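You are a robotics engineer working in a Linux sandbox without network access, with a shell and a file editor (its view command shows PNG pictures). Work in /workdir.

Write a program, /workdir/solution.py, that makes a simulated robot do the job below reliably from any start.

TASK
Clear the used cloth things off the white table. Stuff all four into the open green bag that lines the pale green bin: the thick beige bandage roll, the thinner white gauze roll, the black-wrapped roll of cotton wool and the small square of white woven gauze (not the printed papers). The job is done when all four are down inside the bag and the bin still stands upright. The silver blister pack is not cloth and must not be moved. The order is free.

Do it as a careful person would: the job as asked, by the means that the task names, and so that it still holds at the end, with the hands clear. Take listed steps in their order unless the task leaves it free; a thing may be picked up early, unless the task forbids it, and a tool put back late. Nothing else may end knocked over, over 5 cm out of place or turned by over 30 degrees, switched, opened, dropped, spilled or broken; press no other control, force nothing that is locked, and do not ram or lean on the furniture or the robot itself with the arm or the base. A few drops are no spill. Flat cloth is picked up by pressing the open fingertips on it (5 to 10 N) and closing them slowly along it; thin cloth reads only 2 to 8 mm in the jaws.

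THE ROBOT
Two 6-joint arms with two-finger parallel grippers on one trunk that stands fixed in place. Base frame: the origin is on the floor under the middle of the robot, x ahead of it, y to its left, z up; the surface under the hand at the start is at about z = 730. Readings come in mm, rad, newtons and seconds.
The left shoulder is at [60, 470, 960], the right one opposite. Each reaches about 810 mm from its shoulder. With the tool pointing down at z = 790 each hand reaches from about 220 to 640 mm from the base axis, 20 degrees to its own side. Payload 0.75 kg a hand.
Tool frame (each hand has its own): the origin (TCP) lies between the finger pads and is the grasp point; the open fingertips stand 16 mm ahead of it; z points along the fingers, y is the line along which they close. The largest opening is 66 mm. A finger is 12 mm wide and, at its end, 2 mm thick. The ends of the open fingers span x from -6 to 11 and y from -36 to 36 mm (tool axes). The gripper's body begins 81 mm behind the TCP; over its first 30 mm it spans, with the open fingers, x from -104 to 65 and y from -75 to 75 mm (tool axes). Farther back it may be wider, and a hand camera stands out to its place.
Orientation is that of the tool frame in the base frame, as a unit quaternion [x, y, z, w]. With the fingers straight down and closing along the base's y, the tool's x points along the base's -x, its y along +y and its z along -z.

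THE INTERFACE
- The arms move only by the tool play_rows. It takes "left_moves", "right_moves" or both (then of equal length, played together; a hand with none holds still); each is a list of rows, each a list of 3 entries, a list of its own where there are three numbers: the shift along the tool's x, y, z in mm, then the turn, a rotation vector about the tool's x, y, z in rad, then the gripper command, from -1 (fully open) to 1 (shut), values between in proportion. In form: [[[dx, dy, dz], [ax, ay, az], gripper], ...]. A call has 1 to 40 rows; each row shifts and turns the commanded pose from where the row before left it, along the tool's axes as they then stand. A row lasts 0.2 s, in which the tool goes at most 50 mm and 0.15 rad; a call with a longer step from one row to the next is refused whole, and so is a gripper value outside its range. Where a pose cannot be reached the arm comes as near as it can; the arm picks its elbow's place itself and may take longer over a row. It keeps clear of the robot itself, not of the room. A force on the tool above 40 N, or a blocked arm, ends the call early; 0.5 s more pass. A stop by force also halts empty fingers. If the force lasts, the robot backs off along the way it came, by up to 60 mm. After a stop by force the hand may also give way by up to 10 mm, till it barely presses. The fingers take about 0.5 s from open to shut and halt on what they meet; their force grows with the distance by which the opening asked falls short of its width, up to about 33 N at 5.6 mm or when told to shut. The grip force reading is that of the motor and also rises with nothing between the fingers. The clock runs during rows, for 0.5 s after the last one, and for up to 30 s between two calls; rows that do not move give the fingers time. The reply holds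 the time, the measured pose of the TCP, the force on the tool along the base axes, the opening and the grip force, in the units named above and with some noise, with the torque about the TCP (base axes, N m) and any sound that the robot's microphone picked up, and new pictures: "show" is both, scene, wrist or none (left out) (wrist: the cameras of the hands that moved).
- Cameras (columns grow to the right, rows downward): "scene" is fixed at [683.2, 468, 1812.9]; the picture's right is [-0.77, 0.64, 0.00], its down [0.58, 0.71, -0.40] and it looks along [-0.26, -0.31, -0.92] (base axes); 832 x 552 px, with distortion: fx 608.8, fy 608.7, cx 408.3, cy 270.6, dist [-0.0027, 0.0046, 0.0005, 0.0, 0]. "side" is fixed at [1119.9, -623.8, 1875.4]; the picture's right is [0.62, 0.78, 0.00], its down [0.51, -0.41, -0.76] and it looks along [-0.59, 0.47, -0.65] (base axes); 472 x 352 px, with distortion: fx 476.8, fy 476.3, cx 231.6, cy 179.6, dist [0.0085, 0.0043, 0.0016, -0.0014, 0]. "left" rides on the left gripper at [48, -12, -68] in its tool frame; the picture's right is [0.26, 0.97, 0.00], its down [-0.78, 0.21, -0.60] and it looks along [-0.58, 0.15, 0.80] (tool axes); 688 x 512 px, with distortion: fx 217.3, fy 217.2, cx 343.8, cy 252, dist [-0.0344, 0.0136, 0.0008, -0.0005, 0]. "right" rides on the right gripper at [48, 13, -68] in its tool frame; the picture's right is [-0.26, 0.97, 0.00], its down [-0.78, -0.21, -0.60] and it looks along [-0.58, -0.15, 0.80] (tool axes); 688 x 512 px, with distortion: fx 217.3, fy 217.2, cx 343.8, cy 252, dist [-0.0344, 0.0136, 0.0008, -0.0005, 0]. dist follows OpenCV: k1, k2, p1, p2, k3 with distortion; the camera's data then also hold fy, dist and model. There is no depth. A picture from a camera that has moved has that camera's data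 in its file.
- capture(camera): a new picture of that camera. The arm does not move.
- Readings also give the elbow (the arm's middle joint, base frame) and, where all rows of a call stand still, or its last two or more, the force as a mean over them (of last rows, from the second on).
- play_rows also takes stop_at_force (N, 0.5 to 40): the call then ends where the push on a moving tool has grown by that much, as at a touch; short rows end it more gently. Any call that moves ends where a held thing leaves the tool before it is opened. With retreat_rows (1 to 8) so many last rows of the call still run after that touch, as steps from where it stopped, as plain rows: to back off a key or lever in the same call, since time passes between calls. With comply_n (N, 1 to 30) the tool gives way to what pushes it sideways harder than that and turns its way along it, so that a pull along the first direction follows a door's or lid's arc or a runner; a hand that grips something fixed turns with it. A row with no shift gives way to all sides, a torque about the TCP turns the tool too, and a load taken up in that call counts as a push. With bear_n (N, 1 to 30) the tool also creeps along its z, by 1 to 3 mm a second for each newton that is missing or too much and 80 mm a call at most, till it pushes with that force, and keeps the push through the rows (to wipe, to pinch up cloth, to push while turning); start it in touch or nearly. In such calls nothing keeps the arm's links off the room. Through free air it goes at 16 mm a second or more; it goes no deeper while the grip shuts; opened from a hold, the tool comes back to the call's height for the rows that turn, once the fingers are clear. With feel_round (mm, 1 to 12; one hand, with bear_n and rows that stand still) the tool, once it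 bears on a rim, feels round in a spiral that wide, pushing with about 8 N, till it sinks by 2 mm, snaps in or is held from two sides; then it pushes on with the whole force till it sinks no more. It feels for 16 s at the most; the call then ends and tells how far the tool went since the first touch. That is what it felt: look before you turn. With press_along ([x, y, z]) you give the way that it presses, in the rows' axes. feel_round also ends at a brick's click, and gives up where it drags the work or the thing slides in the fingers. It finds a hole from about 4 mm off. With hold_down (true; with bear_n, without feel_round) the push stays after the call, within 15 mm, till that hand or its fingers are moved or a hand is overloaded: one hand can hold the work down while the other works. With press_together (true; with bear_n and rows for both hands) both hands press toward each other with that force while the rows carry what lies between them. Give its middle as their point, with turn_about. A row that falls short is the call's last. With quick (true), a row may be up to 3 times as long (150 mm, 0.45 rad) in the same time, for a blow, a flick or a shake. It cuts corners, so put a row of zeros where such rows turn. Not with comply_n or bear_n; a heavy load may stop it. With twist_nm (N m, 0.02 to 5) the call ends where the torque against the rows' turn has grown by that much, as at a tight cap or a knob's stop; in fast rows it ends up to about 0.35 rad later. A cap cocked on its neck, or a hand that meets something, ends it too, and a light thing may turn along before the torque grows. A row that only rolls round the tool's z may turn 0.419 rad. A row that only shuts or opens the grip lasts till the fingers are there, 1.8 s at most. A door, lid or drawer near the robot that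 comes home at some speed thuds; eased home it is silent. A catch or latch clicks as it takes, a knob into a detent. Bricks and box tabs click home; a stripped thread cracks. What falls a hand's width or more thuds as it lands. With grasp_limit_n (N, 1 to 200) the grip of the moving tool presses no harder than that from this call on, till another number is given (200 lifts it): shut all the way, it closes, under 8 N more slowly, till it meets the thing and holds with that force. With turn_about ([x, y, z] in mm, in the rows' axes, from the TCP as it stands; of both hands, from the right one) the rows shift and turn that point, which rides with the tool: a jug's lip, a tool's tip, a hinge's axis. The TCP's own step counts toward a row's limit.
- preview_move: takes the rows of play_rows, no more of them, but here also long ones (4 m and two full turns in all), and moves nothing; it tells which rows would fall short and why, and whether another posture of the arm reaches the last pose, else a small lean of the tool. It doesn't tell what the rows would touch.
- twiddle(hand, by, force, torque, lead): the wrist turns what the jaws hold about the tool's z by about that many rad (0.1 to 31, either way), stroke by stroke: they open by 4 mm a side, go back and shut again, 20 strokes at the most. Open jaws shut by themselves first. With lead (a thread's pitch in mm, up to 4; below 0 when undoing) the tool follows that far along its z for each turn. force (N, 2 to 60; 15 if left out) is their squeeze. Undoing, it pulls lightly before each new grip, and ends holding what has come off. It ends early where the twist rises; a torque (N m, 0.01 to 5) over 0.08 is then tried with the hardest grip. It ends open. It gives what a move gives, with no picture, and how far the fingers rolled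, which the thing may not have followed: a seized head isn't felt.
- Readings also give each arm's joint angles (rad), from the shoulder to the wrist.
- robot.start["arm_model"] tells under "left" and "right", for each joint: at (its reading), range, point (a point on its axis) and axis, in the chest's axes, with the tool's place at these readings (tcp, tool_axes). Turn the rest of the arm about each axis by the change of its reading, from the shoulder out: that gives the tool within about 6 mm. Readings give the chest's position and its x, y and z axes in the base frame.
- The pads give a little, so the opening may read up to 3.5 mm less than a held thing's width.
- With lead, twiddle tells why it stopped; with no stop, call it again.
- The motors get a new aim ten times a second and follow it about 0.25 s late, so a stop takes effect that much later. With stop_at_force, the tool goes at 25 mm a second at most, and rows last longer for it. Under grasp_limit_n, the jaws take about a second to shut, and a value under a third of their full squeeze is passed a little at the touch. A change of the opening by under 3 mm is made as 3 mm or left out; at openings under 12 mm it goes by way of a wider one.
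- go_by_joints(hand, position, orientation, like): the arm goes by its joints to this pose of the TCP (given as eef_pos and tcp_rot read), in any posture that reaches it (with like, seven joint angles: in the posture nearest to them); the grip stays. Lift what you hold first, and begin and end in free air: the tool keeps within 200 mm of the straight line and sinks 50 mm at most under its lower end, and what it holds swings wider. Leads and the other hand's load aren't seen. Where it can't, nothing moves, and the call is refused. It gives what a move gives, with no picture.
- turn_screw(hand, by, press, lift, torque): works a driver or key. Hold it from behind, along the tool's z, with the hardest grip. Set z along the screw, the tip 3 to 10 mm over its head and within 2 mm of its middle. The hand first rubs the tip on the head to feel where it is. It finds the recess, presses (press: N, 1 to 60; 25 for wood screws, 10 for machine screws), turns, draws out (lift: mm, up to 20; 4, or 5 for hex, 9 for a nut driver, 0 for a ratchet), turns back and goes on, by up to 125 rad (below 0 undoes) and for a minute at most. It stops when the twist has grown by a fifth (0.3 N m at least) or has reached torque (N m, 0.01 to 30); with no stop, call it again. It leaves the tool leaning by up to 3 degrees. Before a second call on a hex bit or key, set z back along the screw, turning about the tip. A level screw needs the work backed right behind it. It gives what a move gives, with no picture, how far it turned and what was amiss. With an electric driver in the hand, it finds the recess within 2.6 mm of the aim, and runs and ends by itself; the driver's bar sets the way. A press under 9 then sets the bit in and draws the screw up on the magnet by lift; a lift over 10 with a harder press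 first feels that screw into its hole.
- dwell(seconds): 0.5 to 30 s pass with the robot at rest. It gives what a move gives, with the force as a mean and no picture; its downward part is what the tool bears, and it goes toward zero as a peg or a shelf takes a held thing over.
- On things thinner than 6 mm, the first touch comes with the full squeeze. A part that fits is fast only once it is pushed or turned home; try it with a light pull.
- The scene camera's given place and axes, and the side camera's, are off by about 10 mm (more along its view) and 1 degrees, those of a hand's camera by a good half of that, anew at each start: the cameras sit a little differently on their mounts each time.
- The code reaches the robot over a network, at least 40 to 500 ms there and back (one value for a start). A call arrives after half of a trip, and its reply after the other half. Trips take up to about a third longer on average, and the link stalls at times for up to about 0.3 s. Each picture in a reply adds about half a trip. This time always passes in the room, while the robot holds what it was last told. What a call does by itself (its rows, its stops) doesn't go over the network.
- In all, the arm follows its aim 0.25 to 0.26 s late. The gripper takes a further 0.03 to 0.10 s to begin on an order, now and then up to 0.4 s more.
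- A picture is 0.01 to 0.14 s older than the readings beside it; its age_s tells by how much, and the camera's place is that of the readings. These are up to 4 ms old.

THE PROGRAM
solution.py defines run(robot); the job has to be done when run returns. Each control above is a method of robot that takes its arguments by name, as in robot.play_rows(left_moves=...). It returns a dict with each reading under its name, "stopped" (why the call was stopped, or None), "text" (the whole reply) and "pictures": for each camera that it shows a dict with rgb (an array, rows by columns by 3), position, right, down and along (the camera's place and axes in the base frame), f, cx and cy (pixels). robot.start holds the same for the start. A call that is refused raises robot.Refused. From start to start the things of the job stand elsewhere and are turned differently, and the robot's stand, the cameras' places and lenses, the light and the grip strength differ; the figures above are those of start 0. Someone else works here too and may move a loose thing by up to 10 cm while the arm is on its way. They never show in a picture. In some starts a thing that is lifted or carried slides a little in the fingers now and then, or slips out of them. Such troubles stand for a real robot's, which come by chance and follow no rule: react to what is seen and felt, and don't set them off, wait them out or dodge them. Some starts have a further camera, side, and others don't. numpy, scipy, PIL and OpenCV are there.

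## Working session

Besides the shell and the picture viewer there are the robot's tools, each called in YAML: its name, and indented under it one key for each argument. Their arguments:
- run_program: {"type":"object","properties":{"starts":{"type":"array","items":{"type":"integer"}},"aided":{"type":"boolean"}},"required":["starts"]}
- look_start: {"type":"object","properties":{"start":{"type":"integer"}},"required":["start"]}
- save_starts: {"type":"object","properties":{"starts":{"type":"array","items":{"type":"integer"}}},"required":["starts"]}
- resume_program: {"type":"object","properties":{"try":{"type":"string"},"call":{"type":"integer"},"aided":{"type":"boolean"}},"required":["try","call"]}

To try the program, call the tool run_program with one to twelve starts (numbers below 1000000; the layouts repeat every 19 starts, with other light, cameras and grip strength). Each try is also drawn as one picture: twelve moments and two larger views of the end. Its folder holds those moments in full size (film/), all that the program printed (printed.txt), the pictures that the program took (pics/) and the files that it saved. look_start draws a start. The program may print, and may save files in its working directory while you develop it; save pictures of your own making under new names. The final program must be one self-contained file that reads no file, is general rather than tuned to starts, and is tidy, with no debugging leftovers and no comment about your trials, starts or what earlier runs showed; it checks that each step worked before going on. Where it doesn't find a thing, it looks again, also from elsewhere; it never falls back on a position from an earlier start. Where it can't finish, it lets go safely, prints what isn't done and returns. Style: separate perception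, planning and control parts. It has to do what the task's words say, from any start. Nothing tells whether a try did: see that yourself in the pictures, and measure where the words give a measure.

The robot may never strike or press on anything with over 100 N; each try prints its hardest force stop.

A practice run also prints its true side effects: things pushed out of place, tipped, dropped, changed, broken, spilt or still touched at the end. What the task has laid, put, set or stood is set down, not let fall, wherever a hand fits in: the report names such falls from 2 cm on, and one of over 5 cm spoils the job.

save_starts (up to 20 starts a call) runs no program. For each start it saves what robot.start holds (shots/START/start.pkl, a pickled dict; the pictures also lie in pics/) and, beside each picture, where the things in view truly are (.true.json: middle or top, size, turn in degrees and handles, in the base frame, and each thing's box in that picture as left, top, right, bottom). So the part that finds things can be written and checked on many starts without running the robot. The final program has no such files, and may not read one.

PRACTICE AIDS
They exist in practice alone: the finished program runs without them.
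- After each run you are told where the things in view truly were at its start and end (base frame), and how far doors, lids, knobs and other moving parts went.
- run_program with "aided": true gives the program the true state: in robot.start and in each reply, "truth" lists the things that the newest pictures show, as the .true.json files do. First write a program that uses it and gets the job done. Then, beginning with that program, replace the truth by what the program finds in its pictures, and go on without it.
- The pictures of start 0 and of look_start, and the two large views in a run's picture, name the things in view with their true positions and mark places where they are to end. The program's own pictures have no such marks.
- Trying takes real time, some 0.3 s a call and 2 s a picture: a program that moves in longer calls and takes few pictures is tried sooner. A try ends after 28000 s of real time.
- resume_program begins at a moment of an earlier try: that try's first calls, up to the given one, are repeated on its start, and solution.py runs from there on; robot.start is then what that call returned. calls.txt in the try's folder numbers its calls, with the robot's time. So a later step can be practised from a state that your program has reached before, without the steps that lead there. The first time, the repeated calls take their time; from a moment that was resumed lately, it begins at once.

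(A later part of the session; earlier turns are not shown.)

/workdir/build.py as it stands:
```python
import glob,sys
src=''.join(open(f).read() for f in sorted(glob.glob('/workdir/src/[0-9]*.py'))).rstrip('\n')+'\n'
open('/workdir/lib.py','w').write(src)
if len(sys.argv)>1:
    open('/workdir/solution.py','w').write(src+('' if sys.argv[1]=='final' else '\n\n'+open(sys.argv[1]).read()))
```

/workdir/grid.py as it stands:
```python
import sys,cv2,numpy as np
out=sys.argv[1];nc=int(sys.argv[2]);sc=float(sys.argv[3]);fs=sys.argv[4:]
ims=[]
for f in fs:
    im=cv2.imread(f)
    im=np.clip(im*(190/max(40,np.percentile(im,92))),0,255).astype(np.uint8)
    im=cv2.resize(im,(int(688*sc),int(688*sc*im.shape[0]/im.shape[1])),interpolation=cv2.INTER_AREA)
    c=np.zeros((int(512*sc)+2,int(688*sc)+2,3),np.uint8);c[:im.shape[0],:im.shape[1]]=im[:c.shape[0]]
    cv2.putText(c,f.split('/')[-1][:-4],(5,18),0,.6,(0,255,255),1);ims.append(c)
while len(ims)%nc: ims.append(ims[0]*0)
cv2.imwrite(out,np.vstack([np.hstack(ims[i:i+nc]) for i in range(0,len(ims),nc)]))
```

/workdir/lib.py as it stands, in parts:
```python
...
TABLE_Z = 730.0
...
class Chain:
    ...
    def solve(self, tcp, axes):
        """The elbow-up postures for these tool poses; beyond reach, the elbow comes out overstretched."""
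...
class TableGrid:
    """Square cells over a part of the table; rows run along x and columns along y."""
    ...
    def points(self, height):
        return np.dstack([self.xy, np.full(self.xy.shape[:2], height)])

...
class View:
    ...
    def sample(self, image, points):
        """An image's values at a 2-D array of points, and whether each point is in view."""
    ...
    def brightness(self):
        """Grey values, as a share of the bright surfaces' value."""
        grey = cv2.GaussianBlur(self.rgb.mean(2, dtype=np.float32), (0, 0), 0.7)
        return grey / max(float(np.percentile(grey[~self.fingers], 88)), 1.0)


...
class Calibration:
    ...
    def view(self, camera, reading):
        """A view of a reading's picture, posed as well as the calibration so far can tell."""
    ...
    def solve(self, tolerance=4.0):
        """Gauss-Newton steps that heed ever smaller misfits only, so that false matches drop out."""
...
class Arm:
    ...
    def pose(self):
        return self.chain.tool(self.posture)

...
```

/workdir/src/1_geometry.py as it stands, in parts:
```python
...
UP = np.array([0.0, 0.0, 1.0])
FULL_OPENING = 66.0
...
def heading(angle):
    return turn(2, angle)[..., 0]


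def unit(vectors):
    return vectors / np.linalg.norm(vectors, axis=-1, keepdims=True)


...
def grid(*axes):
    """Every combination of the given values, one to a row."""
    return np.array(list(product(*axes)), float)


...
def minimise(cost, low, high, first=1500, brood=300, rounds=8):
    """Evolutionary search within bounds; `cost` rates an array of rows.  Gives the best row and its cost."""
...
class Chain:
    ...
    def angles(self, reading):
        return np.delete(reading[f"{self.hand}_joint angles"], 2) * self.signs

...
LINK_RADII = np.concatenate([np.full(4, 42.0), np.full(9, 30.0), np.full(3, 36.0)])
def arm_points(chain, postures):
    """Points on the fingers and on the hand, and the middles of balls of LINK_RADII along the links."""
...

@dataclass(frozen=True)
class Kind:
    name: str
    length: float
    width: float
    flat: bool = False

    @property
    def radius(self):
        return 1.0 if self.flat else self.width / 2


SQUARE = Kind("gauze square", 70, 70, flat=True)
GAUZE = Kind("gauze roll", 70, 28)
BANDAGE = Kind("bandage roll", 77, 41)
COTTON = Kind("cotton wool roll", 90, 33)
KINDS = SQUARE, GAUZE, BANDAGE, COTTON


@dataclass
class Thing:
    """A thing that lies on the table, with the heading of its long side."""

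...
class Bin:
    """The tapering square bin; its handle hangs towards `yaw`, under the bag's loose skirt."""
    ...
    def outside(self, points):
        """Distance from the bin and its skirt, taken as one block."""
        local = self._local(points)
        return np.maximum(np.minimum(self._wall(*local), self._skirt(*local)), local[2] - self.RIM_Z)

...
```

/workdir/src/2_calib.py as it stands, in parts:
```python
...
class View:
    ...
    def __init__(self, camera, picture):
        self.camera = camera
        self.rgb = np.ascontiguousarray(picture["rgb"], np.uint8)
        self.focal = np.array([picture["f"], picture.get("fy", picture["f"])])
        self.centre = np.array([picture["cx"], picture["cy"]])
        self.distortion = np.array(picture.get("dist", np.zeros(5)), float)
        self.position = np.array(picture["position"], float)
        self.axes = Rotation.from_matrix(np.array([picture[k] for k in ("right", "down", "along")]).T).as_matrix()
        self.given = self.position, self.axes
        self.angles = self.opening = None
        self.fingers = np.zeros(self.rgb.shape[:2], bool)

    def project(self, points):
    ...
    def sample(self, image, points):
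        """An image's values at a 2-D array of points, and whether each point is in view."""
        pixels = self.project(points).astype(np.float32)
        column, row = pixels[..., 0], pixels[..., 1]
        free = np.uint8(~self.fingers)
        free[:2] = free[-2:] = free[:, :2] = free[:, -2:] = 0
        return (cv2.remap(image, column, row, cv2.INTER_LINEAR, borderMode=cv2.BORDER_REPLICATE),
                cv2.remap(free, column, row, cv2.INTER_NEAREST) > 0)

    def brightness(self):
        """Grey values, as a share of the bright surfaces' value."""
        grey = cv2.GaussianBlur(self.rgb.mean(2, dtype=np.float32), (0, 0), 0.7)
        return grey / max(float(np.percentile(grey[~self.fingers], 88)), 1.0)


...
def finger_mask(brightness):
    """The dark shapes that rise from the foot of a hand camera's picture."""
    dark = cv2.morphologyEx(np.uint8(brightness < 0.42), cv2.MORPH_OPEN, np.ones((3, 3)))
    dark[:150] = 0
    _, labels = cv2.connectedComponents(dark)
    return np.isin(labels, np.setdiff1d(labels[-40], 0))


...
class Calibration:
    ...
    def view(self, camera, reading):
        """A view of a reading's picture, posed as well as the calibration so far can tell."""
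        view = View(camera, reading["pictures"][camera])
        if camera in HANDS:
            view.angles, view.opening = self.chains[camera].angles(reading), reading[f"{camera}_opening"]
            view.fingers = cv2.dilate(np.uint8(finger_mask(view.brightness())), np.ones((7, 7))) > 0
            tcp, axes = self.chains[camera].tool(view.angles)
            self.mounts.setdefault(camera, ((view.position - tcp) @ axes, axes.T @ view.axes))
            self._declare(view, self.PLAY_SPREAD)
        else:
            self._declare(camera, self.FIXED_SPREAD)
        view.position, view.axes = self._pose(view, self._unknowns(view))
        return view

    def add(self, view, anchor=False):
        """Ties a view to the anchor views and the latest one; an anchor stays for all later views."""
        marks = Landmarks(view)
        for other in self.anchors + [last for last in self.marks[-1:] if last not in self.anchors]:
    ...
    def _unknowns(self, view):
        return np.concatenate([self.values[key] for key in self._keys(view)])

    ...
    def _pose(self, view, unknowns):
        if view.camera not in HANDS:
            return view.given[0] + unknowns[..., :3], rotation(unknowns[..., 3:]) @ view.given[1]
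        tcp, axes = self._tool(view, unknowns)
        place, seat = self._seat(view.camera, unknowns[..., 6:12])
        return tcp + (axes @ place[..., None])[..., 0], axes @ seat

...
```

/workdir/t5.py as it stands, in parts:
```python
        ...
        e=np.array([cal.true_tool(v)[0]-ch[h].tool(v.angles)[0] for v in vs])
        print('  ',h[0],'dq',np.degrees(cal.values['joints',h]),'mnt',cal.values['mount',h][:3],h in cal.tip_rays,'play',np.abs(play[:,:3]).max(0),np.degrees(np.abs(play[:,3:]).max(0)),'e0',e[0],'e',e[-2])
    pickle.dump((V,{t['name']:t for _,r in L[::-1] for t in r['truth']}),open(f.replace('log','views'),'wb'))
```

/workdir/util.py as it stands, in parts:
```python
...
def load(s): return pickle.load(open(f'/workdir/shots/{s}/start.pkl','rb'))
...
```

run_program:
  starts: [0]
  aided: true

```text
start 0: the program ran to its end; ended at 125 s after 63 calls; force stops 0; side effects: none; picture: runs/006_start0/film.png
truly, at the start (base frame, mm): blister pack middle [523.0, -186.0, 732.0], turned -150.0 degrees; crepe bandage middle [459.0, 30.0, 750.0]; waste bin middle [407.0, 331.0, 861.0], turned -47.0 degrees; gauze bandage middle [320.0, 30.0, 745.0]; cotton wool roll middle [450.0, -79.0, 747.0]; gauze swab middle [320.0, -90.0, 731.0], its own corners [[300.0, -135.0, 731.0], [365.0, -110.0, 731.0], [340.0, -45.0, 731.0], [275.0, -70.0, 731.0]], 100% lying open; hand gel pump bottle pump middle [312.0, -575.0, 928.0], slid to -0.0 (shut 0.0, open 13.0); lid middle [310.0, -670.0, 940.0], turned 100.0 degrees; lid middle [405.0, -540.0, 859.0], turned 80.0 degrees; bin liner middle [409.0, 329.0, 875.0]; hand gel pump bottle middle [310.0, -565.0, 818.0], turned 100.0 degrees; bin handle middle [523.0, 222.0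, 891.0], turned to -0.0 degrees (shut 0.0, open 220.0); medicine bottle middle [405.0, -540.0, 798.0], turned 80.0 degrees; water bottle middle [310.0, -670.0, 836.0], turned 100.0 degrees; rubber stamp middle [300.0, -475.0, 769.0], turned 80.0 degrees; inspection card middle [405.0, -435.0, 730.0], its own corners [[352.0, -478.0, 730.0], [462.0, -472.0, 730.0], [458.0, -392.0, 730.0], [348.0, -398.0, 730.0]], 100% lying open
truly, at the end (base frame, mm): blister pack middle [523.0, -186.0, 732.0], turned -150.0 degrees; crepe bandage middle [459.0, 30.0, 750.0]; waste bin middle [407.0, 331.0, 861.0], turned -47.0 degrees; gauze bandage middle [320.0, 30.0, 745.0]; cotton wool roll middle [450.0, -79.0, 747.0]; gauze swab middle [416.0, 329.0, 742.0], its own corners [[392.0, 308.0, 744.0], [439.0, 297.0, 736.0], [440.0, 356.0, 735.0], [393.0, 355.0, 747.0]], 59% lying open; bin liner middle [409.0, 329.0, 875.0]; bin handle middle [523.0, 222.0, 891.0], turned to -0.0 degrees (shut 0.0, open 220.0); hand gel pump bottle pump middle [312.0, -575.0, 928.0], slid to -0.0 (shut 0.0, open 13.0); lid middle [310.0, -670.0, 940.0], turned 100.0 degrees; lid middle [405.0, -540.0, 859.0], turned 80.0 degrees; hand gel pump bottle middle [310.0, -565.0, 818.0], turned 100.0 degrees; medicine bottle middle [405.0, -540.0, 798.0], turned 80.0 degrees; water bottle middle [310.0, -670.0, 836.0], turned 100.0 degrees; rubber stamp middle [300.0, -475.0, 769.0], turned 80.0 degrees; wipe sachet middle [594.0, 357.0, 732.0]
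truly, parts that move: hand gel pump bottle pump slides from 0 (shut) to 13 (open) mm: -0 at the start, -0 to -0 on the way, -0 at the end; bin handle turns from 0 (shut) to 220 (open) degrees: -0 at the start, -0 to -0 on the way, -0 at the end; Monday lid turns from 0 (shut) to 125 (open) degrees: -0 at the start, -0 to -0 on the way, -0 at the end; Tuesday lid turns from 0 (shut) to 125 (open) degrees: -0 at the start, -0 to -0 on the way, -0 at the end; tweezer arm turns from 0 (shut) to 2 (open) degrees: -0 at the start, -0 to -0 on the way, -0 at the end; Wednesday lid turns from 0 (shut) to 125 (open) degrees: -0 at the start, -0 to -0 on the way, -0 at the end; Thursday lid turns from 0 (shut) to 125 (open) degrees: -0 at the start, -0 to -0 on the way, -0 at the end
9.4] sag [-0.1 -0.6 -0.5 -0.1 -0.7  0.1] F [-10.1  21.5   4.8] open 46.1 0.1
down t 86.6 stop None pose [350.2 -51.5 755. ] err [-0.8 -0.4  0.1] aim-meas [ 2.6 -6.5 10.1] sag [ 0.  -0.5 -0.6 -0.1 -0.6  0.1] F [-10.6  20.3   4.8] open 46.1 0.1
  spy t 89.9 stop None pose [351.  -51.7 745.6] err None aim-meas [ 2.4 -6.2 19. ] sag [ 0.  -1.6 -0.5 -0.4  0.5  0.6] F [-13.4  25.2  12.9] open 46.1 0.1
  spy t 94.9 stop None pose [353.1 -54.6 746.4] err None aim-meas [ 0.9 -2.9 18.7] sag [-0.1 -1.6 -0.4 -0.1  1.4  0. ] F [-10.6  19.1  12.6] open 2.5 32.8
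pinched t 95.6 stop None pose [353.1 -54.6 746.4] err None aim-meas [ 0.9 -2.9 18.7] sag [-0.1 -1.6 -0.4 -0.1  1.4  0. ] F [-10.5  19.8  11.5] open 2.5 33.1
lifted t 98.0 stop None pose [338.7 -32.  818.4] err [ -3.1   1.8 -28.4] aim-meas [ 2.5 -1.9 28.9] sag [ 0.1 -2.9 -0.1  0.1  1.  -0.2] F [ 10.9 -22.2  -6.4] open 2.5 32.7
{'name': 'gauze swab', 'centre': [338.0, -29.0, 814.0], 'corners': [[338.0, 1.0, 799.0], [316.0, -6.0, 813.0], [348.0, -60.0, 829.0], [360.0, -52.0, 801.0]], 'top_z': 831.0, 'own_corners': [[339.0, -52.0, 799.0], [360.0, -52.0, 801.0], [338.0, 1.0, 799.0], [312.0, -22.0, 807.0]], 'lies_open': 0.26}
joints t 99.7 stop None pose [336.8 -26.9 844. ] err [ -5.    6.9 -32.8] aim-meas [ 4.4 -7.  34.1] sag [ 0.1 -2.7 -1.  -0.1  0.4  0. ] F [-1.3  3.4 -8.2] open 2.5 32.7
go t 105.7 stop None pose [ 411.5  322.9 1078.8] err [  4.9  -2.1 -11.8] aim-meas [-4.5  2.4 12.3] sag [ 0.2 -1.9  0.1 -0.2  0.3  0.5] F [16.5 -5.9  6. ] open 2.5 33.2
in t 108.1 stop None pose [ 405.3  326.5 1028.1] err [-1.2  1.5  0.6] aim-meas [-1.8 -0.1 12.3] sag [-0.  -2.   0.3 -0.1 -0.5  0. ] F [15.7 -5.5  5.5] open 2.5 33.2
in t 110.0 stop None pose [407.4 324.9 944.8] err [ 0.9 -0.1 12.1] aim-meas [ 0.1 -0.8  0.4] sag [ 0.1 -0.2  0.3 -0.4 -0.6  0.6] F [ 3.4 -0.5  7.7] open 2.5 32.6
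in t 112.0 stop None pose [405.5 325.2 852.1] err [-1.1  0.1 -1.6] aim-meas [ 1.4 -0.4  2.1] sag [-0.  -0.2 -0.   0.  -0.2 -0.1] F [-3.6  0.   3.7] open 2.5 32.7
in t 115.7 stop None pose [407.2 326.1 774.3] err [ 0.7  1.1 -0.3] aim-meas [ 0.3 -1.8  1.7] sag [-0.  -0.3  0.1 -0.7 -0.3  0.7] F [1.4 1.  5.4] open 2.5 32.3
out t 120.8 stop None pose [397.9 327.  822.7] err [ -8.7   1.9 -15.2] aim-meas [ 8.6 -2.8 17.7] sag [-0.  -2.1 -0.9  0.3  0.4 -0.7] F [ -2.    0.8 -10.7] open 65.9 0.0
out t 124.5 stop None pose [ 404.9  326.4 1092.2] err [-1.6  1.3  1.5] aim-meas [-2.   1.  17.8] sag [ 0.1 -1.6 -1.2 -0.3  0.5 -0.4] F [-1.3  0.8 -9.1] open 65.9 0.1
```

```bash
cd /workdir && cat runs/006_start0/printed.txt | head -34 | cut -c1-200; P=runs/006_start0/pics; python3 grid.py v/a.png 4 0.55 $(ls $P/*left.png | sed -n '4,19p')
```

```text
go t 5.5 stop None pose [ 334.1  360.1 1118.4] err [ 1.4 -0.6 -1.6] aim-meas [-1.3  0.1  2.1] sag [-0.4 -0.7  0.3  0.5 -0.3  0.1] F [10.  -4.7  8.6] open 65.9 0.1
go t 10.1 stop None pose [ 328.4   84.1 1080.8] err [-1.6  4.1  0.8] aim-meas [ 1.7 -4.1 -1.1] sag [-0.1  0.6 -0.7 -0.1 -0.3  0.3] F [-8.1 14.4 -7.8] open 65.9 0.1
{'name': 'gauze swab', 'centre': [320.0, -90.0, 731.0], 'corners': [[340.0, -45.0, 731.0], [275.0, -70.0, 731.0], [300.0, -135.0, 731.0], [365.0, -110.0, 731.0]], 'top_z': 731.0, 'own_corners': [[300.
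go t 15.1 stop None pose [308.1 -58.8 846.5] err [1.5 4.  1.1] aim-meas [-1.3 -4.2 -0.4] sag [-0.2  0.3 -0.1 -0.2 -0.9  0.2] F [-8.  20.5  0.9] open 65.9 0.1
down t 19.5 stop None pose [312.8 -75.3 796.4] err [-0.1  0.1 -1. ] aim-meas [ 0.5 -2.7  0. ] sag [ 0.1  0.2 -0.2 -0.8 -0.7  0.5] F [-9.9 21.   3.8] open 46.1 0.1
down t 20.9 stop None pose [317.  -84.8 768.7] err [ 0.4 -1.7  0.1] aim-meas [ 0.5 -0.9 -0.4] sag [ 0.1 -0.1  0.4 -0.6 -0.9  0.3] F [-10.5  23.4   4.4] open 46.1 0.0
down t 22.1 stop None pose [317.4 -85.7 755. ] err [-0.9  0.9 -0.2] aim-meas [ 0.8 -2.1 -0.1] sag [ 0.1  0.   0.1 -0.3 -1.   0.1] F [-9.6 21.2  5.2] open 46.1 0.0
  spy t 25.4 stop None pose [320.3 -90.6 746.4] err None aim-meas [-1.8  3.5  8. ] sag [ 0.  -1.4  1.  -0.3  0.9  0.1] F [-9.2 20.  11.8] open 46.1 0.1
  spy t 30.2 stop None pose [322.5 -93.7 746.9] err None aim-meas [-3.7  6.   8. ] sag [ 0.  -1.7  1.5 -0.6  1.5  0.4] F [-9.2 21.4 12. ] open 2.5 32.9
pinched t 30.9 stop None pose [322.5 -93.7 746.9] err None aim-meas [-3.7  6.   8. ] sag [ 0.  -1.7  1.5 -0.6  1.5  0.4] F [-9.4 20.8 11.6] open 2.5 32.3
lifted t 33.3 stop None pose [304.5 -57.  812.9] err [ -2.2   5.8 -32.5] aim-meas [ 2.1 -5.5 33.6] sag [-0.1 -3.2 -0.1  0.1  0.4  0.1] F [  9.6 -22.1  -5.8] open 2.2 32.6
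{'name': 'gauze swab', 'centre': [307.0, -59.0, 798.0], 'corners': [[316.0, -26.0, 793.0], [274.0, -40.0, 792.0], [300.0, -92.0, 784.0], [341.0, -78.0, 791.0]], 'top_z': 814.0, 'own_corners': [[300.0,
joints t 35.0 stop None pose [303.6 -54.9 841.4] err [ -3.1   7.9 -34. ] aim-meas [ 3.  -7.7 34.4] sag [-0.1 -3.  -0.6  0.1 -0.1  0.1] F [-0.5  4.4 -8.7] open 2.2 32.9
go t 41.9 stop None pose [ 331.    75.1 1061.9] err [  1.   -4.9 -18.1] aim-meas [-1.2  5.  18.6] sag [ 0.3 -2.3  0.1 -0.1 -0.   0.1] F [ 11. -17.   5.] open 65.9 0.1
{'name': 'gauze swab', 'centre': [323.0, -96.0, 735.0], 'corners': [[332.0, -60.0, 731.0], [286.0, -81.0, 732.0], [313.0, -134.0, 731.0], [362.0, -111.0, 732.0]], 'top_z': 747.0, 'own_corners': [[313.
go t 47.0 stop None pose [307.2 -59.5 836.3] err [-1.1  5.9 -8.3] aim-meas [ 1.1 -5.8  8.8] sag [-0.1 -0.4 -0.5  0.  -0.7  0.1] F [-6.3 16.7  2.8] open 65.9 0.1
down t 51.5 stop None pose [312.9 -77.6 795.1] err [-2.1  1.9 -2. ] aim-meas [ 2.8 -6.7 10.5] sag [-0.1 -0.5 -0.8  0.1 -0.6  0.3] F [-8.3 20.9  3.6] open 46.1 0.0
down t 52.9 stop None pose [318.8 -88.5 769.2] err [-0.4 -0.6  0.6] aim-meas [ 2.7 -6.6 10. ] sag [-0.  -0.5 -0.6  0.1 -0.8 -0. ] F [-8.7 22.5  4.5] open 46.1 0.1
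down t 54.0 stop None pose [320.4 -92.8 755.1] err [-0.6 -0.9 -0.2] aim-meas [ 3.5 -6.1 10.7] sag [ 0.  -0.5 -0.7  0.2 -0.4 -0.4] F [-9.9 23.2  5.6] open 46.1 0.1
  spy t 57.4 stop None pose [321.1 -94.4 746.4] err None aim-meas [ 2.6 -4.1 18.9] sag [ 0.  -1.6 -0.4  0.2  0.8 -0.2] F [-7.8 15.7 11.4] open 46.1 0.1
  spy t 63.0 stop None pose [325.4 -94.5 746.6] err None aim-meas [-1.5 -4.2 19.1] sag [-0.3 -1.7 -0.2 -0.1  1.1 -0.1] F [-9.5 21.7 11.6] open 2.5 33.4
pinched t 63.7 stop None pose [325.4 -94.5 746.6] err None aim-meas [-1.5 -4.2 19.1] sag [-0.3 -1.7 -0.2 -0.1  1.1 -0.1] F [-9.5 21.1 11.2] open 2.5 33.3
lifted t 66.1 stop None pose [304.8 -63.1 815.7] err [ -3.5   2.3 -28.9] aim-meas [ 3.  -1.9 29. ] sag [ 0.3 -2.8 -0.3 -0.1  1.3  0. ] F [  9.3 -21.6  -6.2] open 2.5 32.9
{'name': 'gauze swab', 'centre': [305.0, -64.0, 812.0], 'corners': [[305.0, -34.0, 797.0], [281.0, -46.0, 808.0], [313.0, -97.0, 824.0], [327.0, -87.0, 798.0]], 'top_z': 828.0, 'own_corners': [[302.0,
joints t 67.8 stop None pose [303.8 -58.7 841.4] err [ -4.5   6.7 -33.2] aim-meas [ 4.8 -6.8 34.4] sag [ 0.1 -2.8 -0.8 -0.   0.3  0.1] F [-2.6  3.2 -8.1] open 2.5 33.7
go t 74.5 stop None pose [ 331.6   76.4 1061.7] err [  1.6  -3.6 -18.3] aim-meas [-2.   3.6 19.4] sag [ 0.  -2.3  0.2  0.1 -0.4 -0.3] F [ 10.7 -17.    7.7] open 65.9 0.1
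{'name': 'gauze swab', 'centre': [352.0, -53.0, 737.0], 'corners': [[354.0, -17.0, 731.0], [318.0, -46.0, 743.0], [353.0, -86.0, 740.0], [390.0, -64.0, 734.0]], 'top_z': 749.0, 'own_corners': [[353.0,
go t 79.5 stop None pose [340.  -27.5 838.1] err [-1.8  6.3 -8.6] aim-meas [ 1.2 -6.3  9. ] sag [-0.1 -0.3 -1.  -0.2 -0.2  0.2] F [-9.7 19.8  1.5] open 65.9 0.0
down t 84.0 stop None pose [346.3 -40.8 798.1] err [-0.4  2.2  0.3] aim-meas [ 2.1 -7.   9.6] sag [-0.2 -0.4 -0.8 -0.  -0.6  0. ] F [-10.6  20.7   3.7] open 46.1 0.1
down t 85.4 stop None pose [349.1 -49.6 768. ] err [-0.5 -1.  -0.5] aim-meas [ 1.6 -6.6  9.4] sag [-0.1 -0.6 -0.5 -0.1 -0.7  0.1] F [-10.1  21.5   4.8] open 46.1 0.1
down t 86.6 stop None pose [350.2 -51.5 755. ] err [-0.8 -0.4  0.1] aim-meas [ 2.6 -6.5 10.1] sag [ 0.  -0.5 -0.6 -0.1 -0.6  0.1] F [-10.6  20.3   4.8] open 46.1 0.1
  spy t 89.9 stop None pose [351.  -51.7 745.6] err None aim-meas [ 2.4 -6.2 19. ] sag [ 0.  -1.6 -0.5 -0.4  0.5  0.6] F [-13.4  25.2  12.9] open 46.1 0.1
  spy t 94.9 stop None pose [353.1 -54.6 746.4] err None aim-meas [ 0.9 -2.9 18.7] sag [-0.1 -1.6 -0.4 -0.1  1.4  0. ] F [-10.6  19.1  12.6] open 2.5 32.8
pinched t 95.6 stop None pose [353.1 -54.6 746.4] err None aim-meas [ 0.9 -2.9 18.7] sag [-0.1 -1.6 -0.4 -0.1  1.4  0. ] F [-10.5  19.8  11.5] open 2.5 33.1
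```

View /workdir/v/a.png

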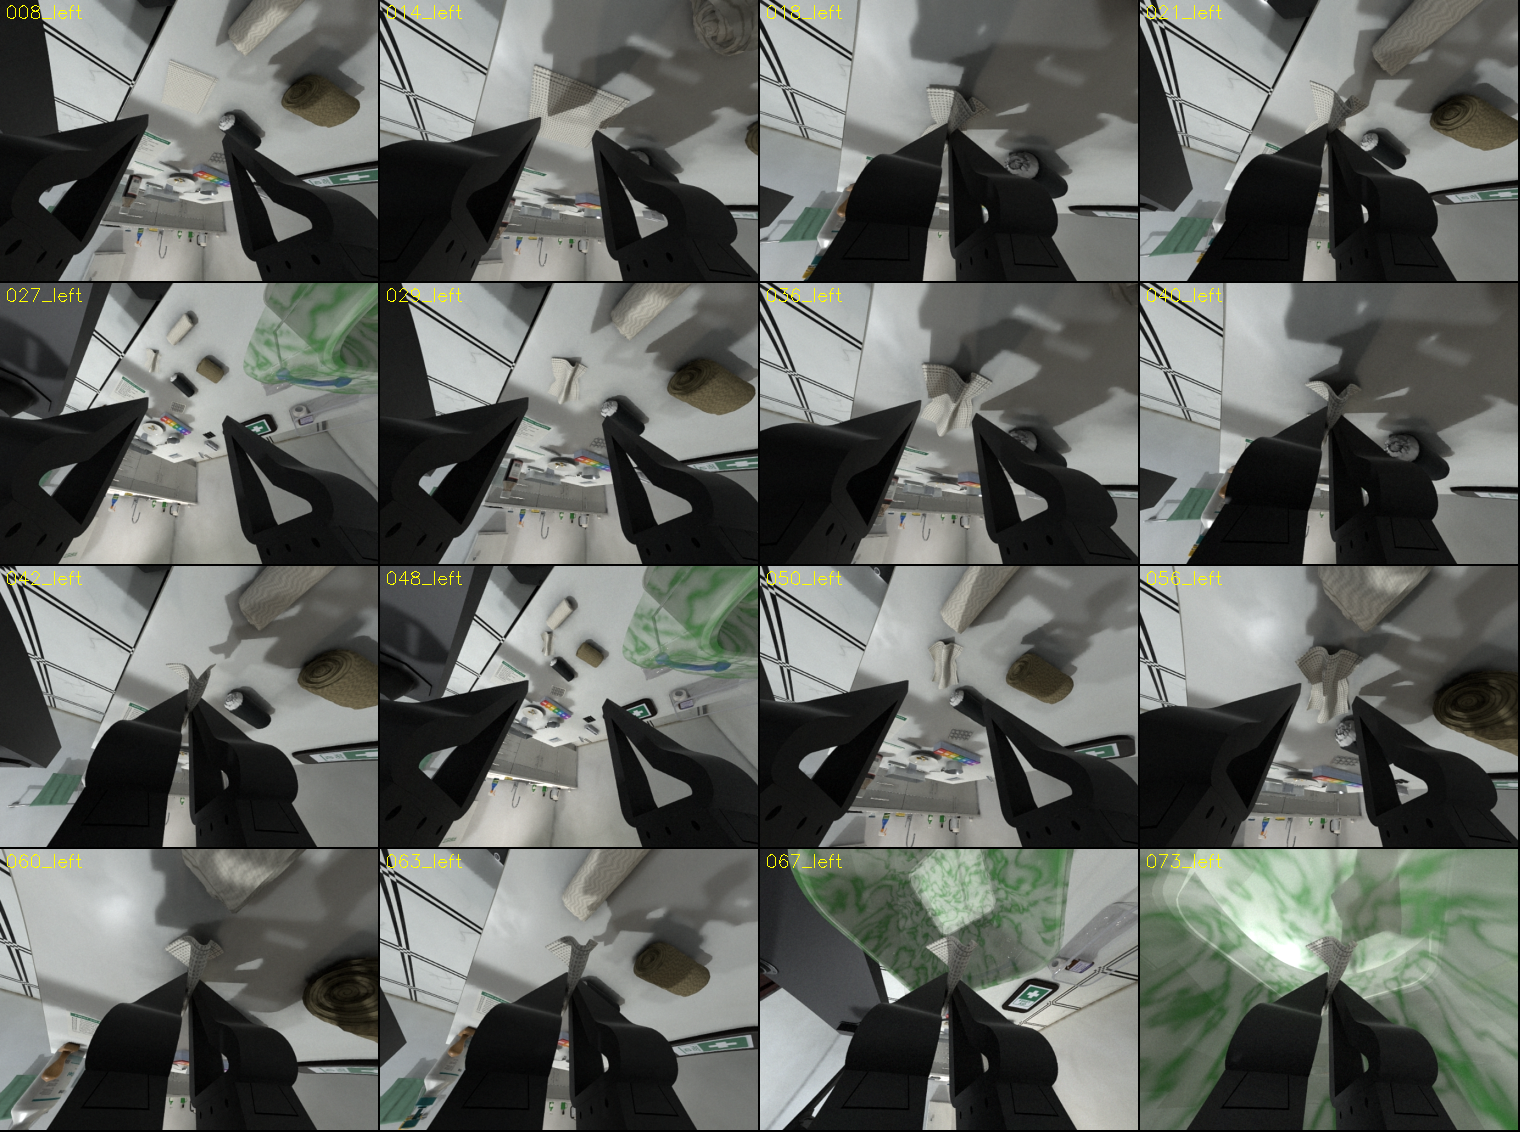

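```bash
cd /workdir && cat > src/3_colour.py <<'EOF'

def ramp(values, start, full):
    return np.clip((values - start) / (full - start), 0, 1)


class Colours:
    """How much each pixel of a view looks like each of the materials, judged against the table's white."""

    TABLE = TableGrid((280, -330), (720, 560), 4.0)

    def __init__(self, view):
        self.view = view
        red, green, blue = np.moveaxis(np.log(cv2.GaussianBlur(np.float32(view.rgb), (0, 0), 1.0) + 4), -1, 0)
        tones = np.dstack([(red + green + blue) / 3, (red + green) / 2 - blue, green - (red + blue) / 2])
        light, warm, green = np.moveaxis(self._against_table(tones), -1, 0)
        light = np.exp(light)
        self.tones = light, warm, green
        lit = ramp(light, 0.25, 0.42)
        self.pale = ramp(warm, 0.012, 0.035) * ramp(warm, 0.2, 0.13) * ramp(green - 0.3 * warm, 0.025, 0.01) * lit
        self.brown = ramp(warm, 0.13, 0.2) * ramp(np.abs(green - 0.3 * warm), 0.09, 0.05) * ramp(light, 0.95, 0.75)
        self.black = ramp(light, 0.42, 0.28) * ramp(warm, 0.13, 0.06)
        self.green = ramp(green - 0.4 * np.maximum(warm, 0), 0.012, 0.035) * ramp(light, 0.12, 0.22)

    def _against_table(self, tones):
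        """Takes off the table's lightness and its tint, which is another in the shade."""
        samples, seen = self.view.sample(tones, self.TABLE.points(TABLE_Z))
        samples = samples[seen] if seen.sum() > 500 else tones[~self.view.fingers][::16]
        samples = samples[samples[:, 0] > np.percentile(samples[:, 0], 85) - 0.9]
        samples = samples[samples[:, 2] < np.percentile(samples[:, 2], 15) + 0.035]
        white = np.percentile(samples[:, 0], 70)
        shade = np.column_stack([np.ones(len(samples)), np.clip(white - samples[:, 0], 0, 0.7)])
        tint = np.vstack([np.median(samples[:, 1:], 0), (0, 0)])
        for tolerance in (0.03, 0.02, 0.012, 0.012):
            weights = 1 / (1 + ((samples[:, 1:] - shade @ tint)**2).sum(1) / tolerance**2)**2
            weighted = shade.T * weights
            tint = np.linalg.solve(weighted @ shade + np.diag([0, 0.002 * weights.sum()]), weighted @ samples[:, 1:])
        depth = np.clip(white - tones[..., :1], 0, 0.7)
        return np.float32(tones - np.dstack([np.full_like(depth, white), tint[0] + depth * tint[1]]))
EOF
python3 build.py; sed -i "s/cal.values\['joints',h\]/ch[h].offsets/" t5.py; cat > t10.py <<'EOF'
from lib import *
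import pickle,sys
def show(v):
    c=Colours(v);g=np.clip(v.brightness()*110,0,255)
    im=np.dstack([g,g,g])
    for m,col in((c.pale,(0,255,255)),(c.brown,(0,60,255)),(c.black,(120,0,0)),(c.green,(0,200,0))):
        im=im*(1-m[...,None])+m[...,None]*np.array(col)
    im=np.uint8(im);o=np.zeros((372,500,3),np.uint8);im=cv2.resize(im,(500,int(500*im.shape[0]/im.shape[1])),interpolation=cv2.INTER_AREA)[:372];o[:len(im)]=im
    return o
if __name__=='__main__':
    rows=[]
    for s in sys.argv[1].split(','):
        V,T=pickle.load(open(f'runs/004_start{s}/views.pkl','rb'))
        rows.append(np.hstack([show(V[int(i)]) for i in sys.argv[2].split(',')]))
    cv2.imwrite('v/a.png',np.vstack(rows))
EOF
OMP_NUM_THREADS=1 python3 t10.py 3,11,20,27 0,4,7,10
```

```text
(no output)
```

View /workdir/v/a.png

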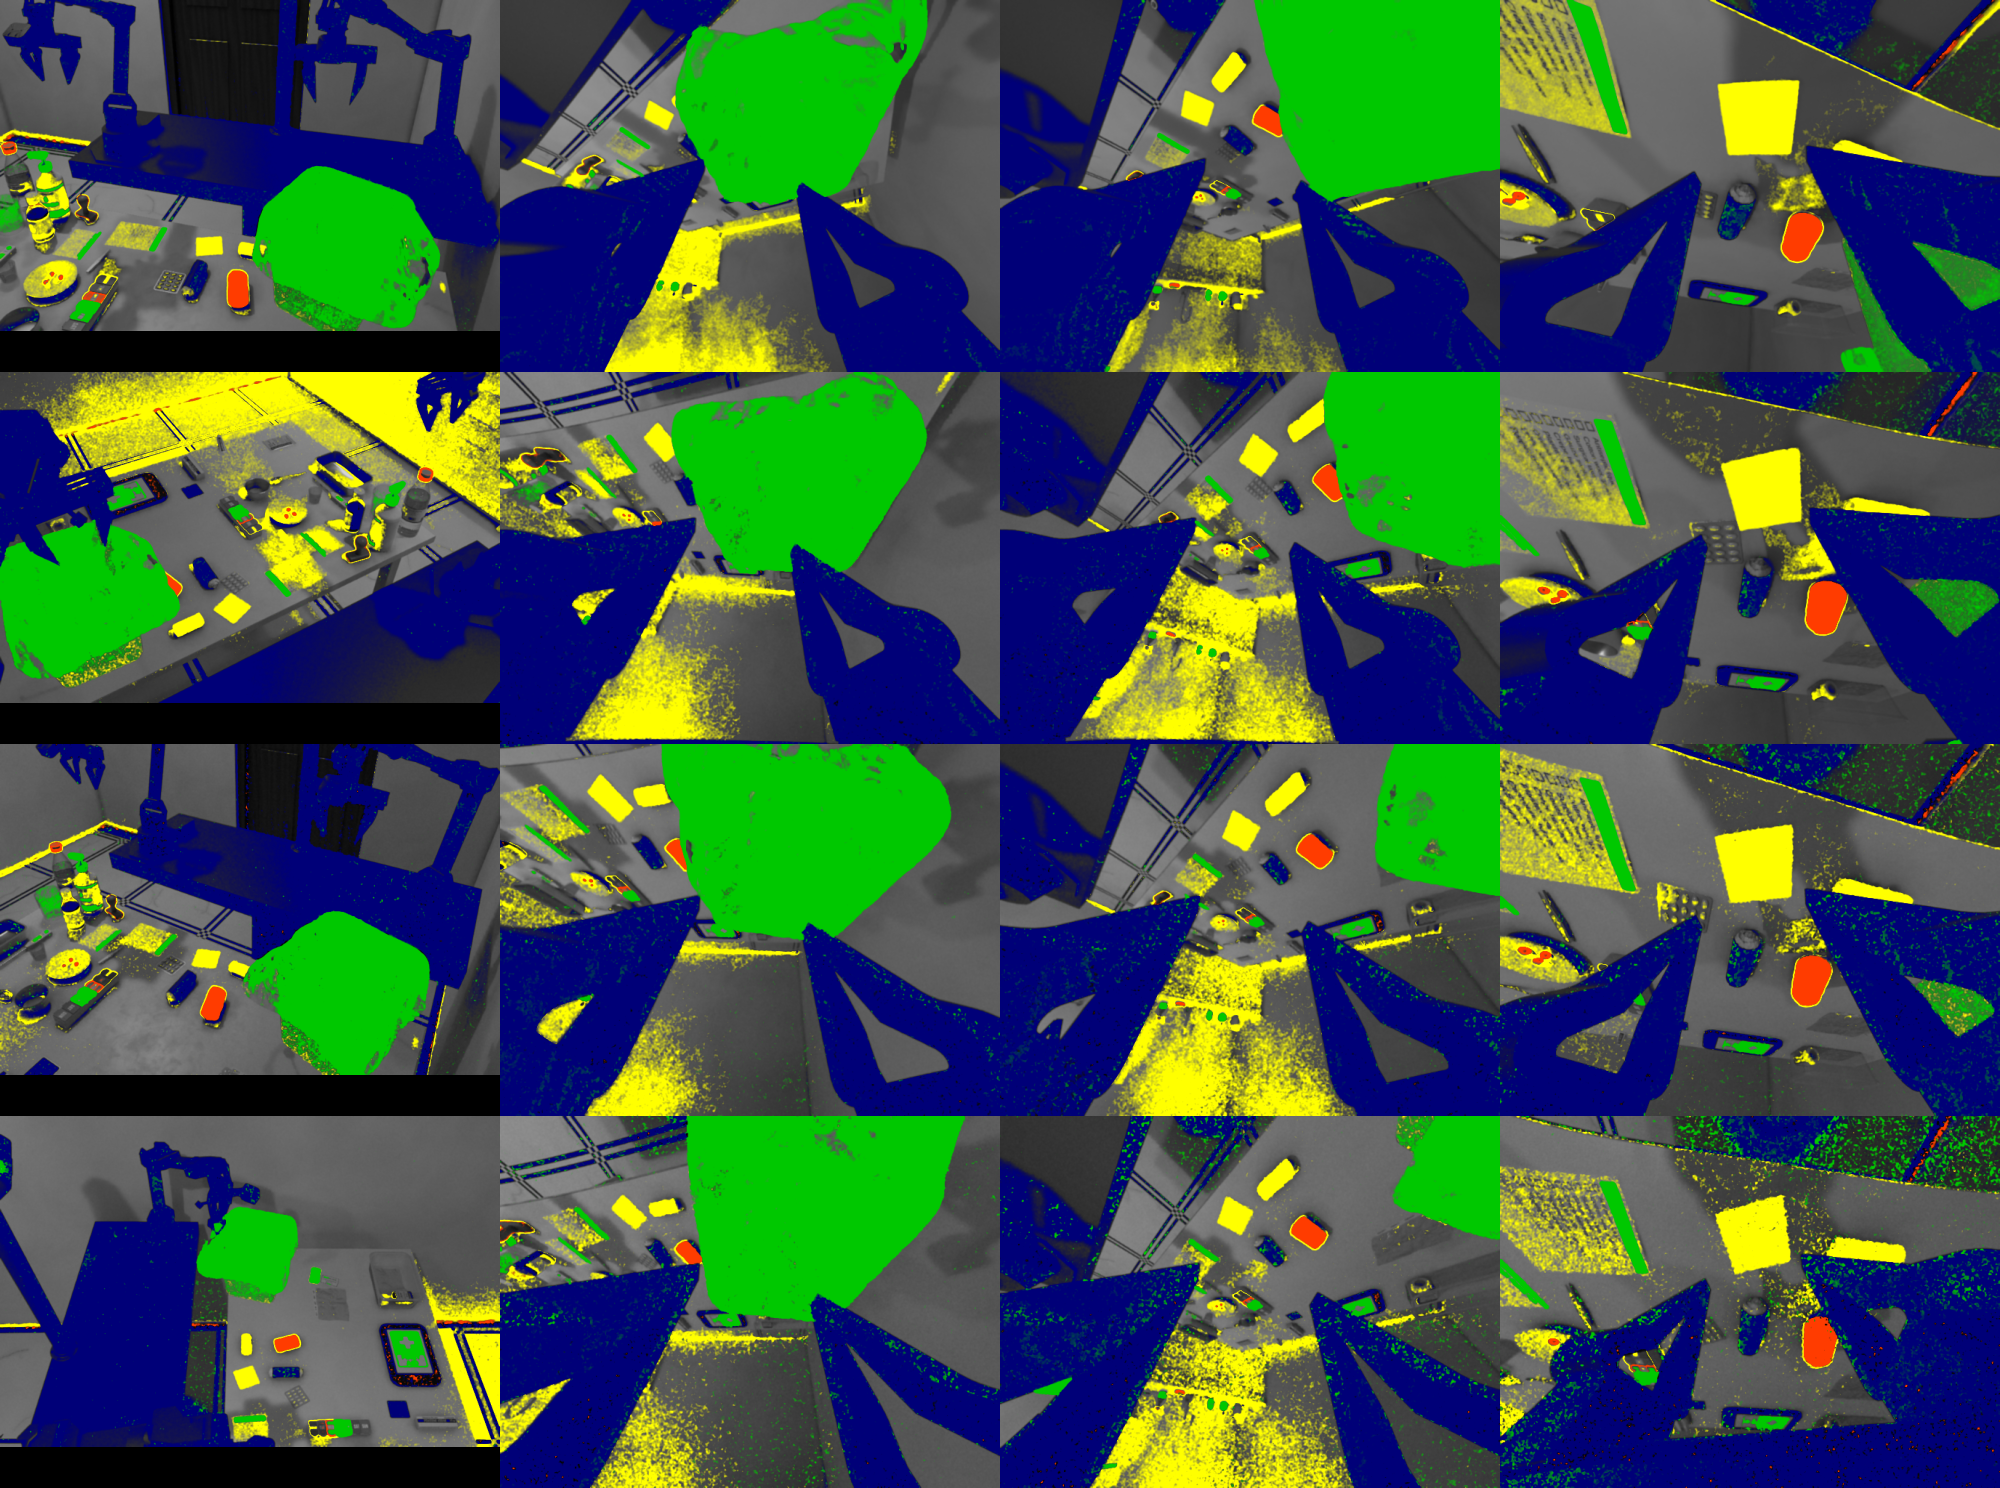

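```bash
cd /workdir && python3 - <<'EOF'
s=open('src/2_calib.py').read()
s=s.replace("self.fingers = np.zeros(self.rgb.shape[:2], bool)","self.blocked = np.zeros(self.rgb.shape[:2], bool)")
s=s.replace("free = np.uint8(~self.fingers)","free = np.uint8(~self.blocked)").replace("grey[~self.fingers]","grey[~self.blocked]")
s=s.replace('''    def brightness(self):''','''    def block_arm(self, chain, posture):
        """Marks the pixels that an arm may cover."""
        fingers, hand, links = arm_points(chain, posture)
        points = np.vstack([fingers, hand, links])
        radii = np.append(np.full(len(fingers) + len(hand), 28.0), LINK_RADII + 22)
        depths = (points - self.position) @ self.axes[:, 2]
        mask = np.uint8(self.blocked)
        for pixel, radius, depth in zip(self.project(points), radii, depths):
            if depth > 100:
                cv2.circle(mask, np.int32(pixel).tolist(), int(radius * self.focal[0] / depth), 1, -1)
        self.blocked = mask > 0

    def brightness(self):''')
s=s.replace('''            view.fingers = cv2.dilate(np.uint8(finger_mask(view.brightness())), np.ones((7, 7))) > 0
''','''            alike = self.open_views[camera] if view.opening > FULL_OPENING - 1.5 else []
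            fingers = np.uint8(finger_mask(np.max(alike + [view.brightness()], 0)))
            view.blocked = cv2.dilate(cv2.morphologyEx(fingers, cv2.MORPH_CLOSE, np.ones((21, 21))), np.ones((7, 7))) > 0
''')
s=s.replace('''        view.position, view.axes = self._pose(view, self._unknowns(view))
        return view
''','''        view.position, view.axes = self._pose(view, self._unknowns(view))
        for hand, chain in self.chains.items():
            if hand != camera:
                view.block_arm(chain, chain.angles(reading) + chain.offsets)
        return view
''')
open('src/2_calib.py','w').write(s)
s=open('src/1_geometry.py').read()
a=s.index("@dataclass(frozen=True)\nclass Kind");b=s.index("@dataclass\nclass Thing")
s=s[:a]+'''@dataclass(frozen=True)
class Kind:
    name: str
    colour: str
    length: float
    width: float
    flat: bool = False

    @property
    def radius(self):
        return 1.0 if self.flat else self.width / 2


GAUZE = Kind("gauze roll", "pale", 70, 28)
SQUARE = Kind("gauze square", "pale", 70, 70, flat=True)
FOLDED = Kind("gauze square", "pale", 68, 44, flat=True)
BANDAGE = Kind("bandage roll", "brown", 77, 41)
COTTON = Kind("cotton wool roll", "black", 86, 33)
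KINDS = GAUZE, SQUARE, FOLDED, BANDAGE, COTTON


'''+s[b:]
open('src/1_geometry.py','w').write(s)
s=open('src/3_colour.py').read()
s=s.replace("self.view.fingers","self.view.blocked").replace("ramp(warm, 0.012, 0.035) * ramp(warm, 0.2","ramp(warm, 0.016, 0.038) * ramp(warm, 0.2")
open('src/3_colour.py','w').write(s)
EOF
cat > src/4_find.py <<'EOF'

class Outline:
    """Sample points just inside a kind's outline, and in four strips just outside it."""

    def __init__(self, kind):
        self.kind = kind
        long, wide = kind.length / 2, kind.width / 2
        lengthwise, crosswise = np.linspace(3 - long, long - 3, 7), np.linspace(2.5 - wide, wide - 2.5, 5)
        parts = [grid(lengthwise, crosswise)]
        parts += [grid(lengthwise, side * (wide + np.array([4, 9]))) for side in (-1, 1)]
        parts += [grid(end * (long + np.array([4, 9])), crosswise) for end in (-1, 1)]
        self.pattern = np.vstack(parts)
        self.parts = np.repeat(np.eye(5), [len(part) for part in parts], 0)

    def points(self, rows, camera):
        """The points for rows of x, y and yaw, where a camera at this position sees the outline."""
        centre = np.column_stack([rows[:, :2], np.full(len(rows), TABLE_Z + self.kind.radius)])
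        along = heading(rows[:, 2])
        ray = -UP if self.kind.flat else unit(centre - camera)
        slant = np.abs((ray * along).sum(1)).clip(0, 0.95)
        end_face = self.kind.radius * slant / np.sqrt(1 - slant**2)
        lengthwise = self.pattern[:, 0] + np.outer(end_face, self.parts[:, 4] - self.parts[:, 3])
        return (centre[:, None] + lengthwise[..., None] * along[:, None]
                + self.pattern[:, 1:] * unit(np.cross(along, ray))[:, None])

    def match(self, rows, sights):
        """Near one where the kind's colour fills the outline and ends there, in all that is seen of it."""
        filled, seen = 0, 0
        for sight in sights:
            points = self.points(rows, sight.view.position)
            values, visible = sight.sample(self.kind.colour, points)
            weights = visible * sight.sharpness(points[:, :1])
            filled, seen = filled + (values * weights) @ self.parts, seen + weights @ self.parts
        doubt = 0.02 * self.parts.sum(0)
        share = (filled + doubt * (0, 0.5, 0.5, 0.5, 0.5)) / (seen + doubt)
        return share[:, 0] - np.sort(share[:, 1:]) @ (0.15, 0.15, 0.4, 0.3)


def find_things(sights, kinds, bin_, area, least):
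    """The best match of at least `least` for each name, within an area of the table."""
    matches = []
    for kind in kinds:
        points = area.points(TABLE_Z + kind.radius)
        filled, seen = 0, 0.02
        for sight in sights:
            values, visible = sight.sample(kind.colour, points)
            weights = visible * sight.sharpness(points)
            filled, seen = filled + values * weights, seen + weights
        share, size = np.float32(filled / seen), np.sqrt(kind.length * kind.width) / area.cell
        blobs = cv2.GaussianBlur(share, (0, 0), size / 4) - cv2.GaussianBlur(share, (0, 0), size / 1.6)
        peaks = (blobs == cv2.dilate(blobs, np.ones((7, 7)))) & (blobs > 0.12) & (bin_.outside(points) > 5)
        outline = Outline(kind)
        for x, y in area.xy[peaks][np.argsort(-blobs[peaks])[:6]]:
            best, cost = minimise(lambda rows: -outline.match(rows, sights), (x - 22, y - 22, -0.3),
                                  (x + 22, y + 22, np.pi + 0.3), first=400, brood=80)
            matches.append(Thing(kind, best[:2], best[2], -cost))
    found = {}
    for thing in sorted(matches, key=lambda match: -match.score):
        taken = any(np.linalg.norm(thing.place - other.place) < 25 for other in found.values())
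        if thing.score >= least and not taken:
            found.setdefault(thing.kind.name, thing)
    return found


def find_bin(sights, guess=None):
    """Fits the bin's outline to the green of the bag.  Gives the bin and the share of the outline that is amiss."""
    if guess is None:
        area = TableGrid((150, -500), (800, 750), 5.0)
        samples = [sight.view.sample(sight.bag, area.points(Bin.RIM_Z)) for sight in sights]
        share = sum(values * seen for values, seen in samples) / (0.5 + sum(seen for _, seen in samples))
        share = cv2.GaussianBlur(cv2.blur(np.float32(share), (40, 40)), (0, 0), 4)
        place = area.xy.reshape(-1, 2)[np.argmax(share)]
    else:
        place = guess.place
    window = TableGrid(place - 270, place + 270, 6.0).points(Bin.RIM_Z)
    rays, green, width = [], [], []
    for sight in sights:
        values, seen = sight.view.sample(sight.bag, window)
        camera = sight.view.position
        rays.append([window[seen] + (window[seen] - camera) * (Bin.RIM_Z - z) / (camera[2] - Bin.RIM_Z)
                     for z in (Bin.RIM_Z, Bin.HEM_Z + 35, Bin.HEM_Z + 10, TABLE_Z + 60, TABLE_Z)])
        green.append(values[seen])
    rays, green = np.concatenate(rays, 1), np.concatenate(green)

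    def misfit(pose, softness, rays, green):
        beyond = Bin(pose[:2], pose[2]).outside(rays - (0, 0, 50))
        return green - 0.5 + 0.5 * np.tanh(beyond.min(0) / softness)
EOF
python3 build.py; OMP_NUM_THREADS=1 python3 t5.py | cut -c1-150 | head -9
```

```text
004_start11 t 13 [379, 311, 339, 66, 244, 186, 272, 215, 226, 244, 157, 43, 0, 220] scene moved [10.7 -1.5 -6.8]
   l dq [ 1.3 -0.4  0.4 -4.  -0.1 -2.2] mnt [ 4.7  2.5 -6.8] True play [0.6 1.  0.7] [0.1 0.1 0.2] e0 [-4.8 -4.4  0.7] e [-3.4 -4.7  0.4]
   r dq [ 0.2  0.5 -0.4 -1.   1.9  2. ] mnt [-4.1 -2.8 -3.6] True play [0.6 0.5 0.6] [0.1 0.1 0.1] e0 [-3.8 -1.8 -0.1] e [-2.8 -4.1 -5.8]
004_start14 t 12 [172, 174, 369, 125, 217, 181, 237, 206, 143, 145, 84, 12, 0, 177] scene moved [ 0.6  0.9 -6.4]
   l dq [ 0.4  0.2  0.3  0.7 -2.2 -2.3] mnt [2.6 0.5 3.3] True play [0.3 0.7 0.3] [0.1 0.1 0.1] e0 [ 9.1 -0.8 -2.1] e [ 8.3  1.6 -3.1]
   r dq [-0.4 -0.2  0.1  2.5 -2.8  2.9] mnt [-3.5  1.7  1.5] True play [1.  0.5 0.3] [0.1 0.1 0.1] e0 [9.2 7.1 0.6] e [5.1 6.4 5.7]
004_start19 t 11 [168, 230, 285, 139, 212, 171, 172, 85, 212, 75, 82, 23, 0, 174] scene moved [ 0.1 -1.5 -1.6]
   l dq [ 1.2  0.   0.5 -2.3  2.2 -1.6] mnt [ 0.8 -3.2 -3.9] True play [0.3 0.5 0.5] [0.2 0.2 0.1] e0 [-5.9  6.1 -1.8] e [-9.   2.9 -2.3]
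   r dq [-0.1 -0.1  0.8  1.7  0.4 -1.7] mnt [-1.8  4.9  2.1] True play [0.4 1.1 0.5] [0.1 0.1 0.1] e0 [-3.3  5.7 -3.6] e [-4.9 -4.3 -4.5]
```

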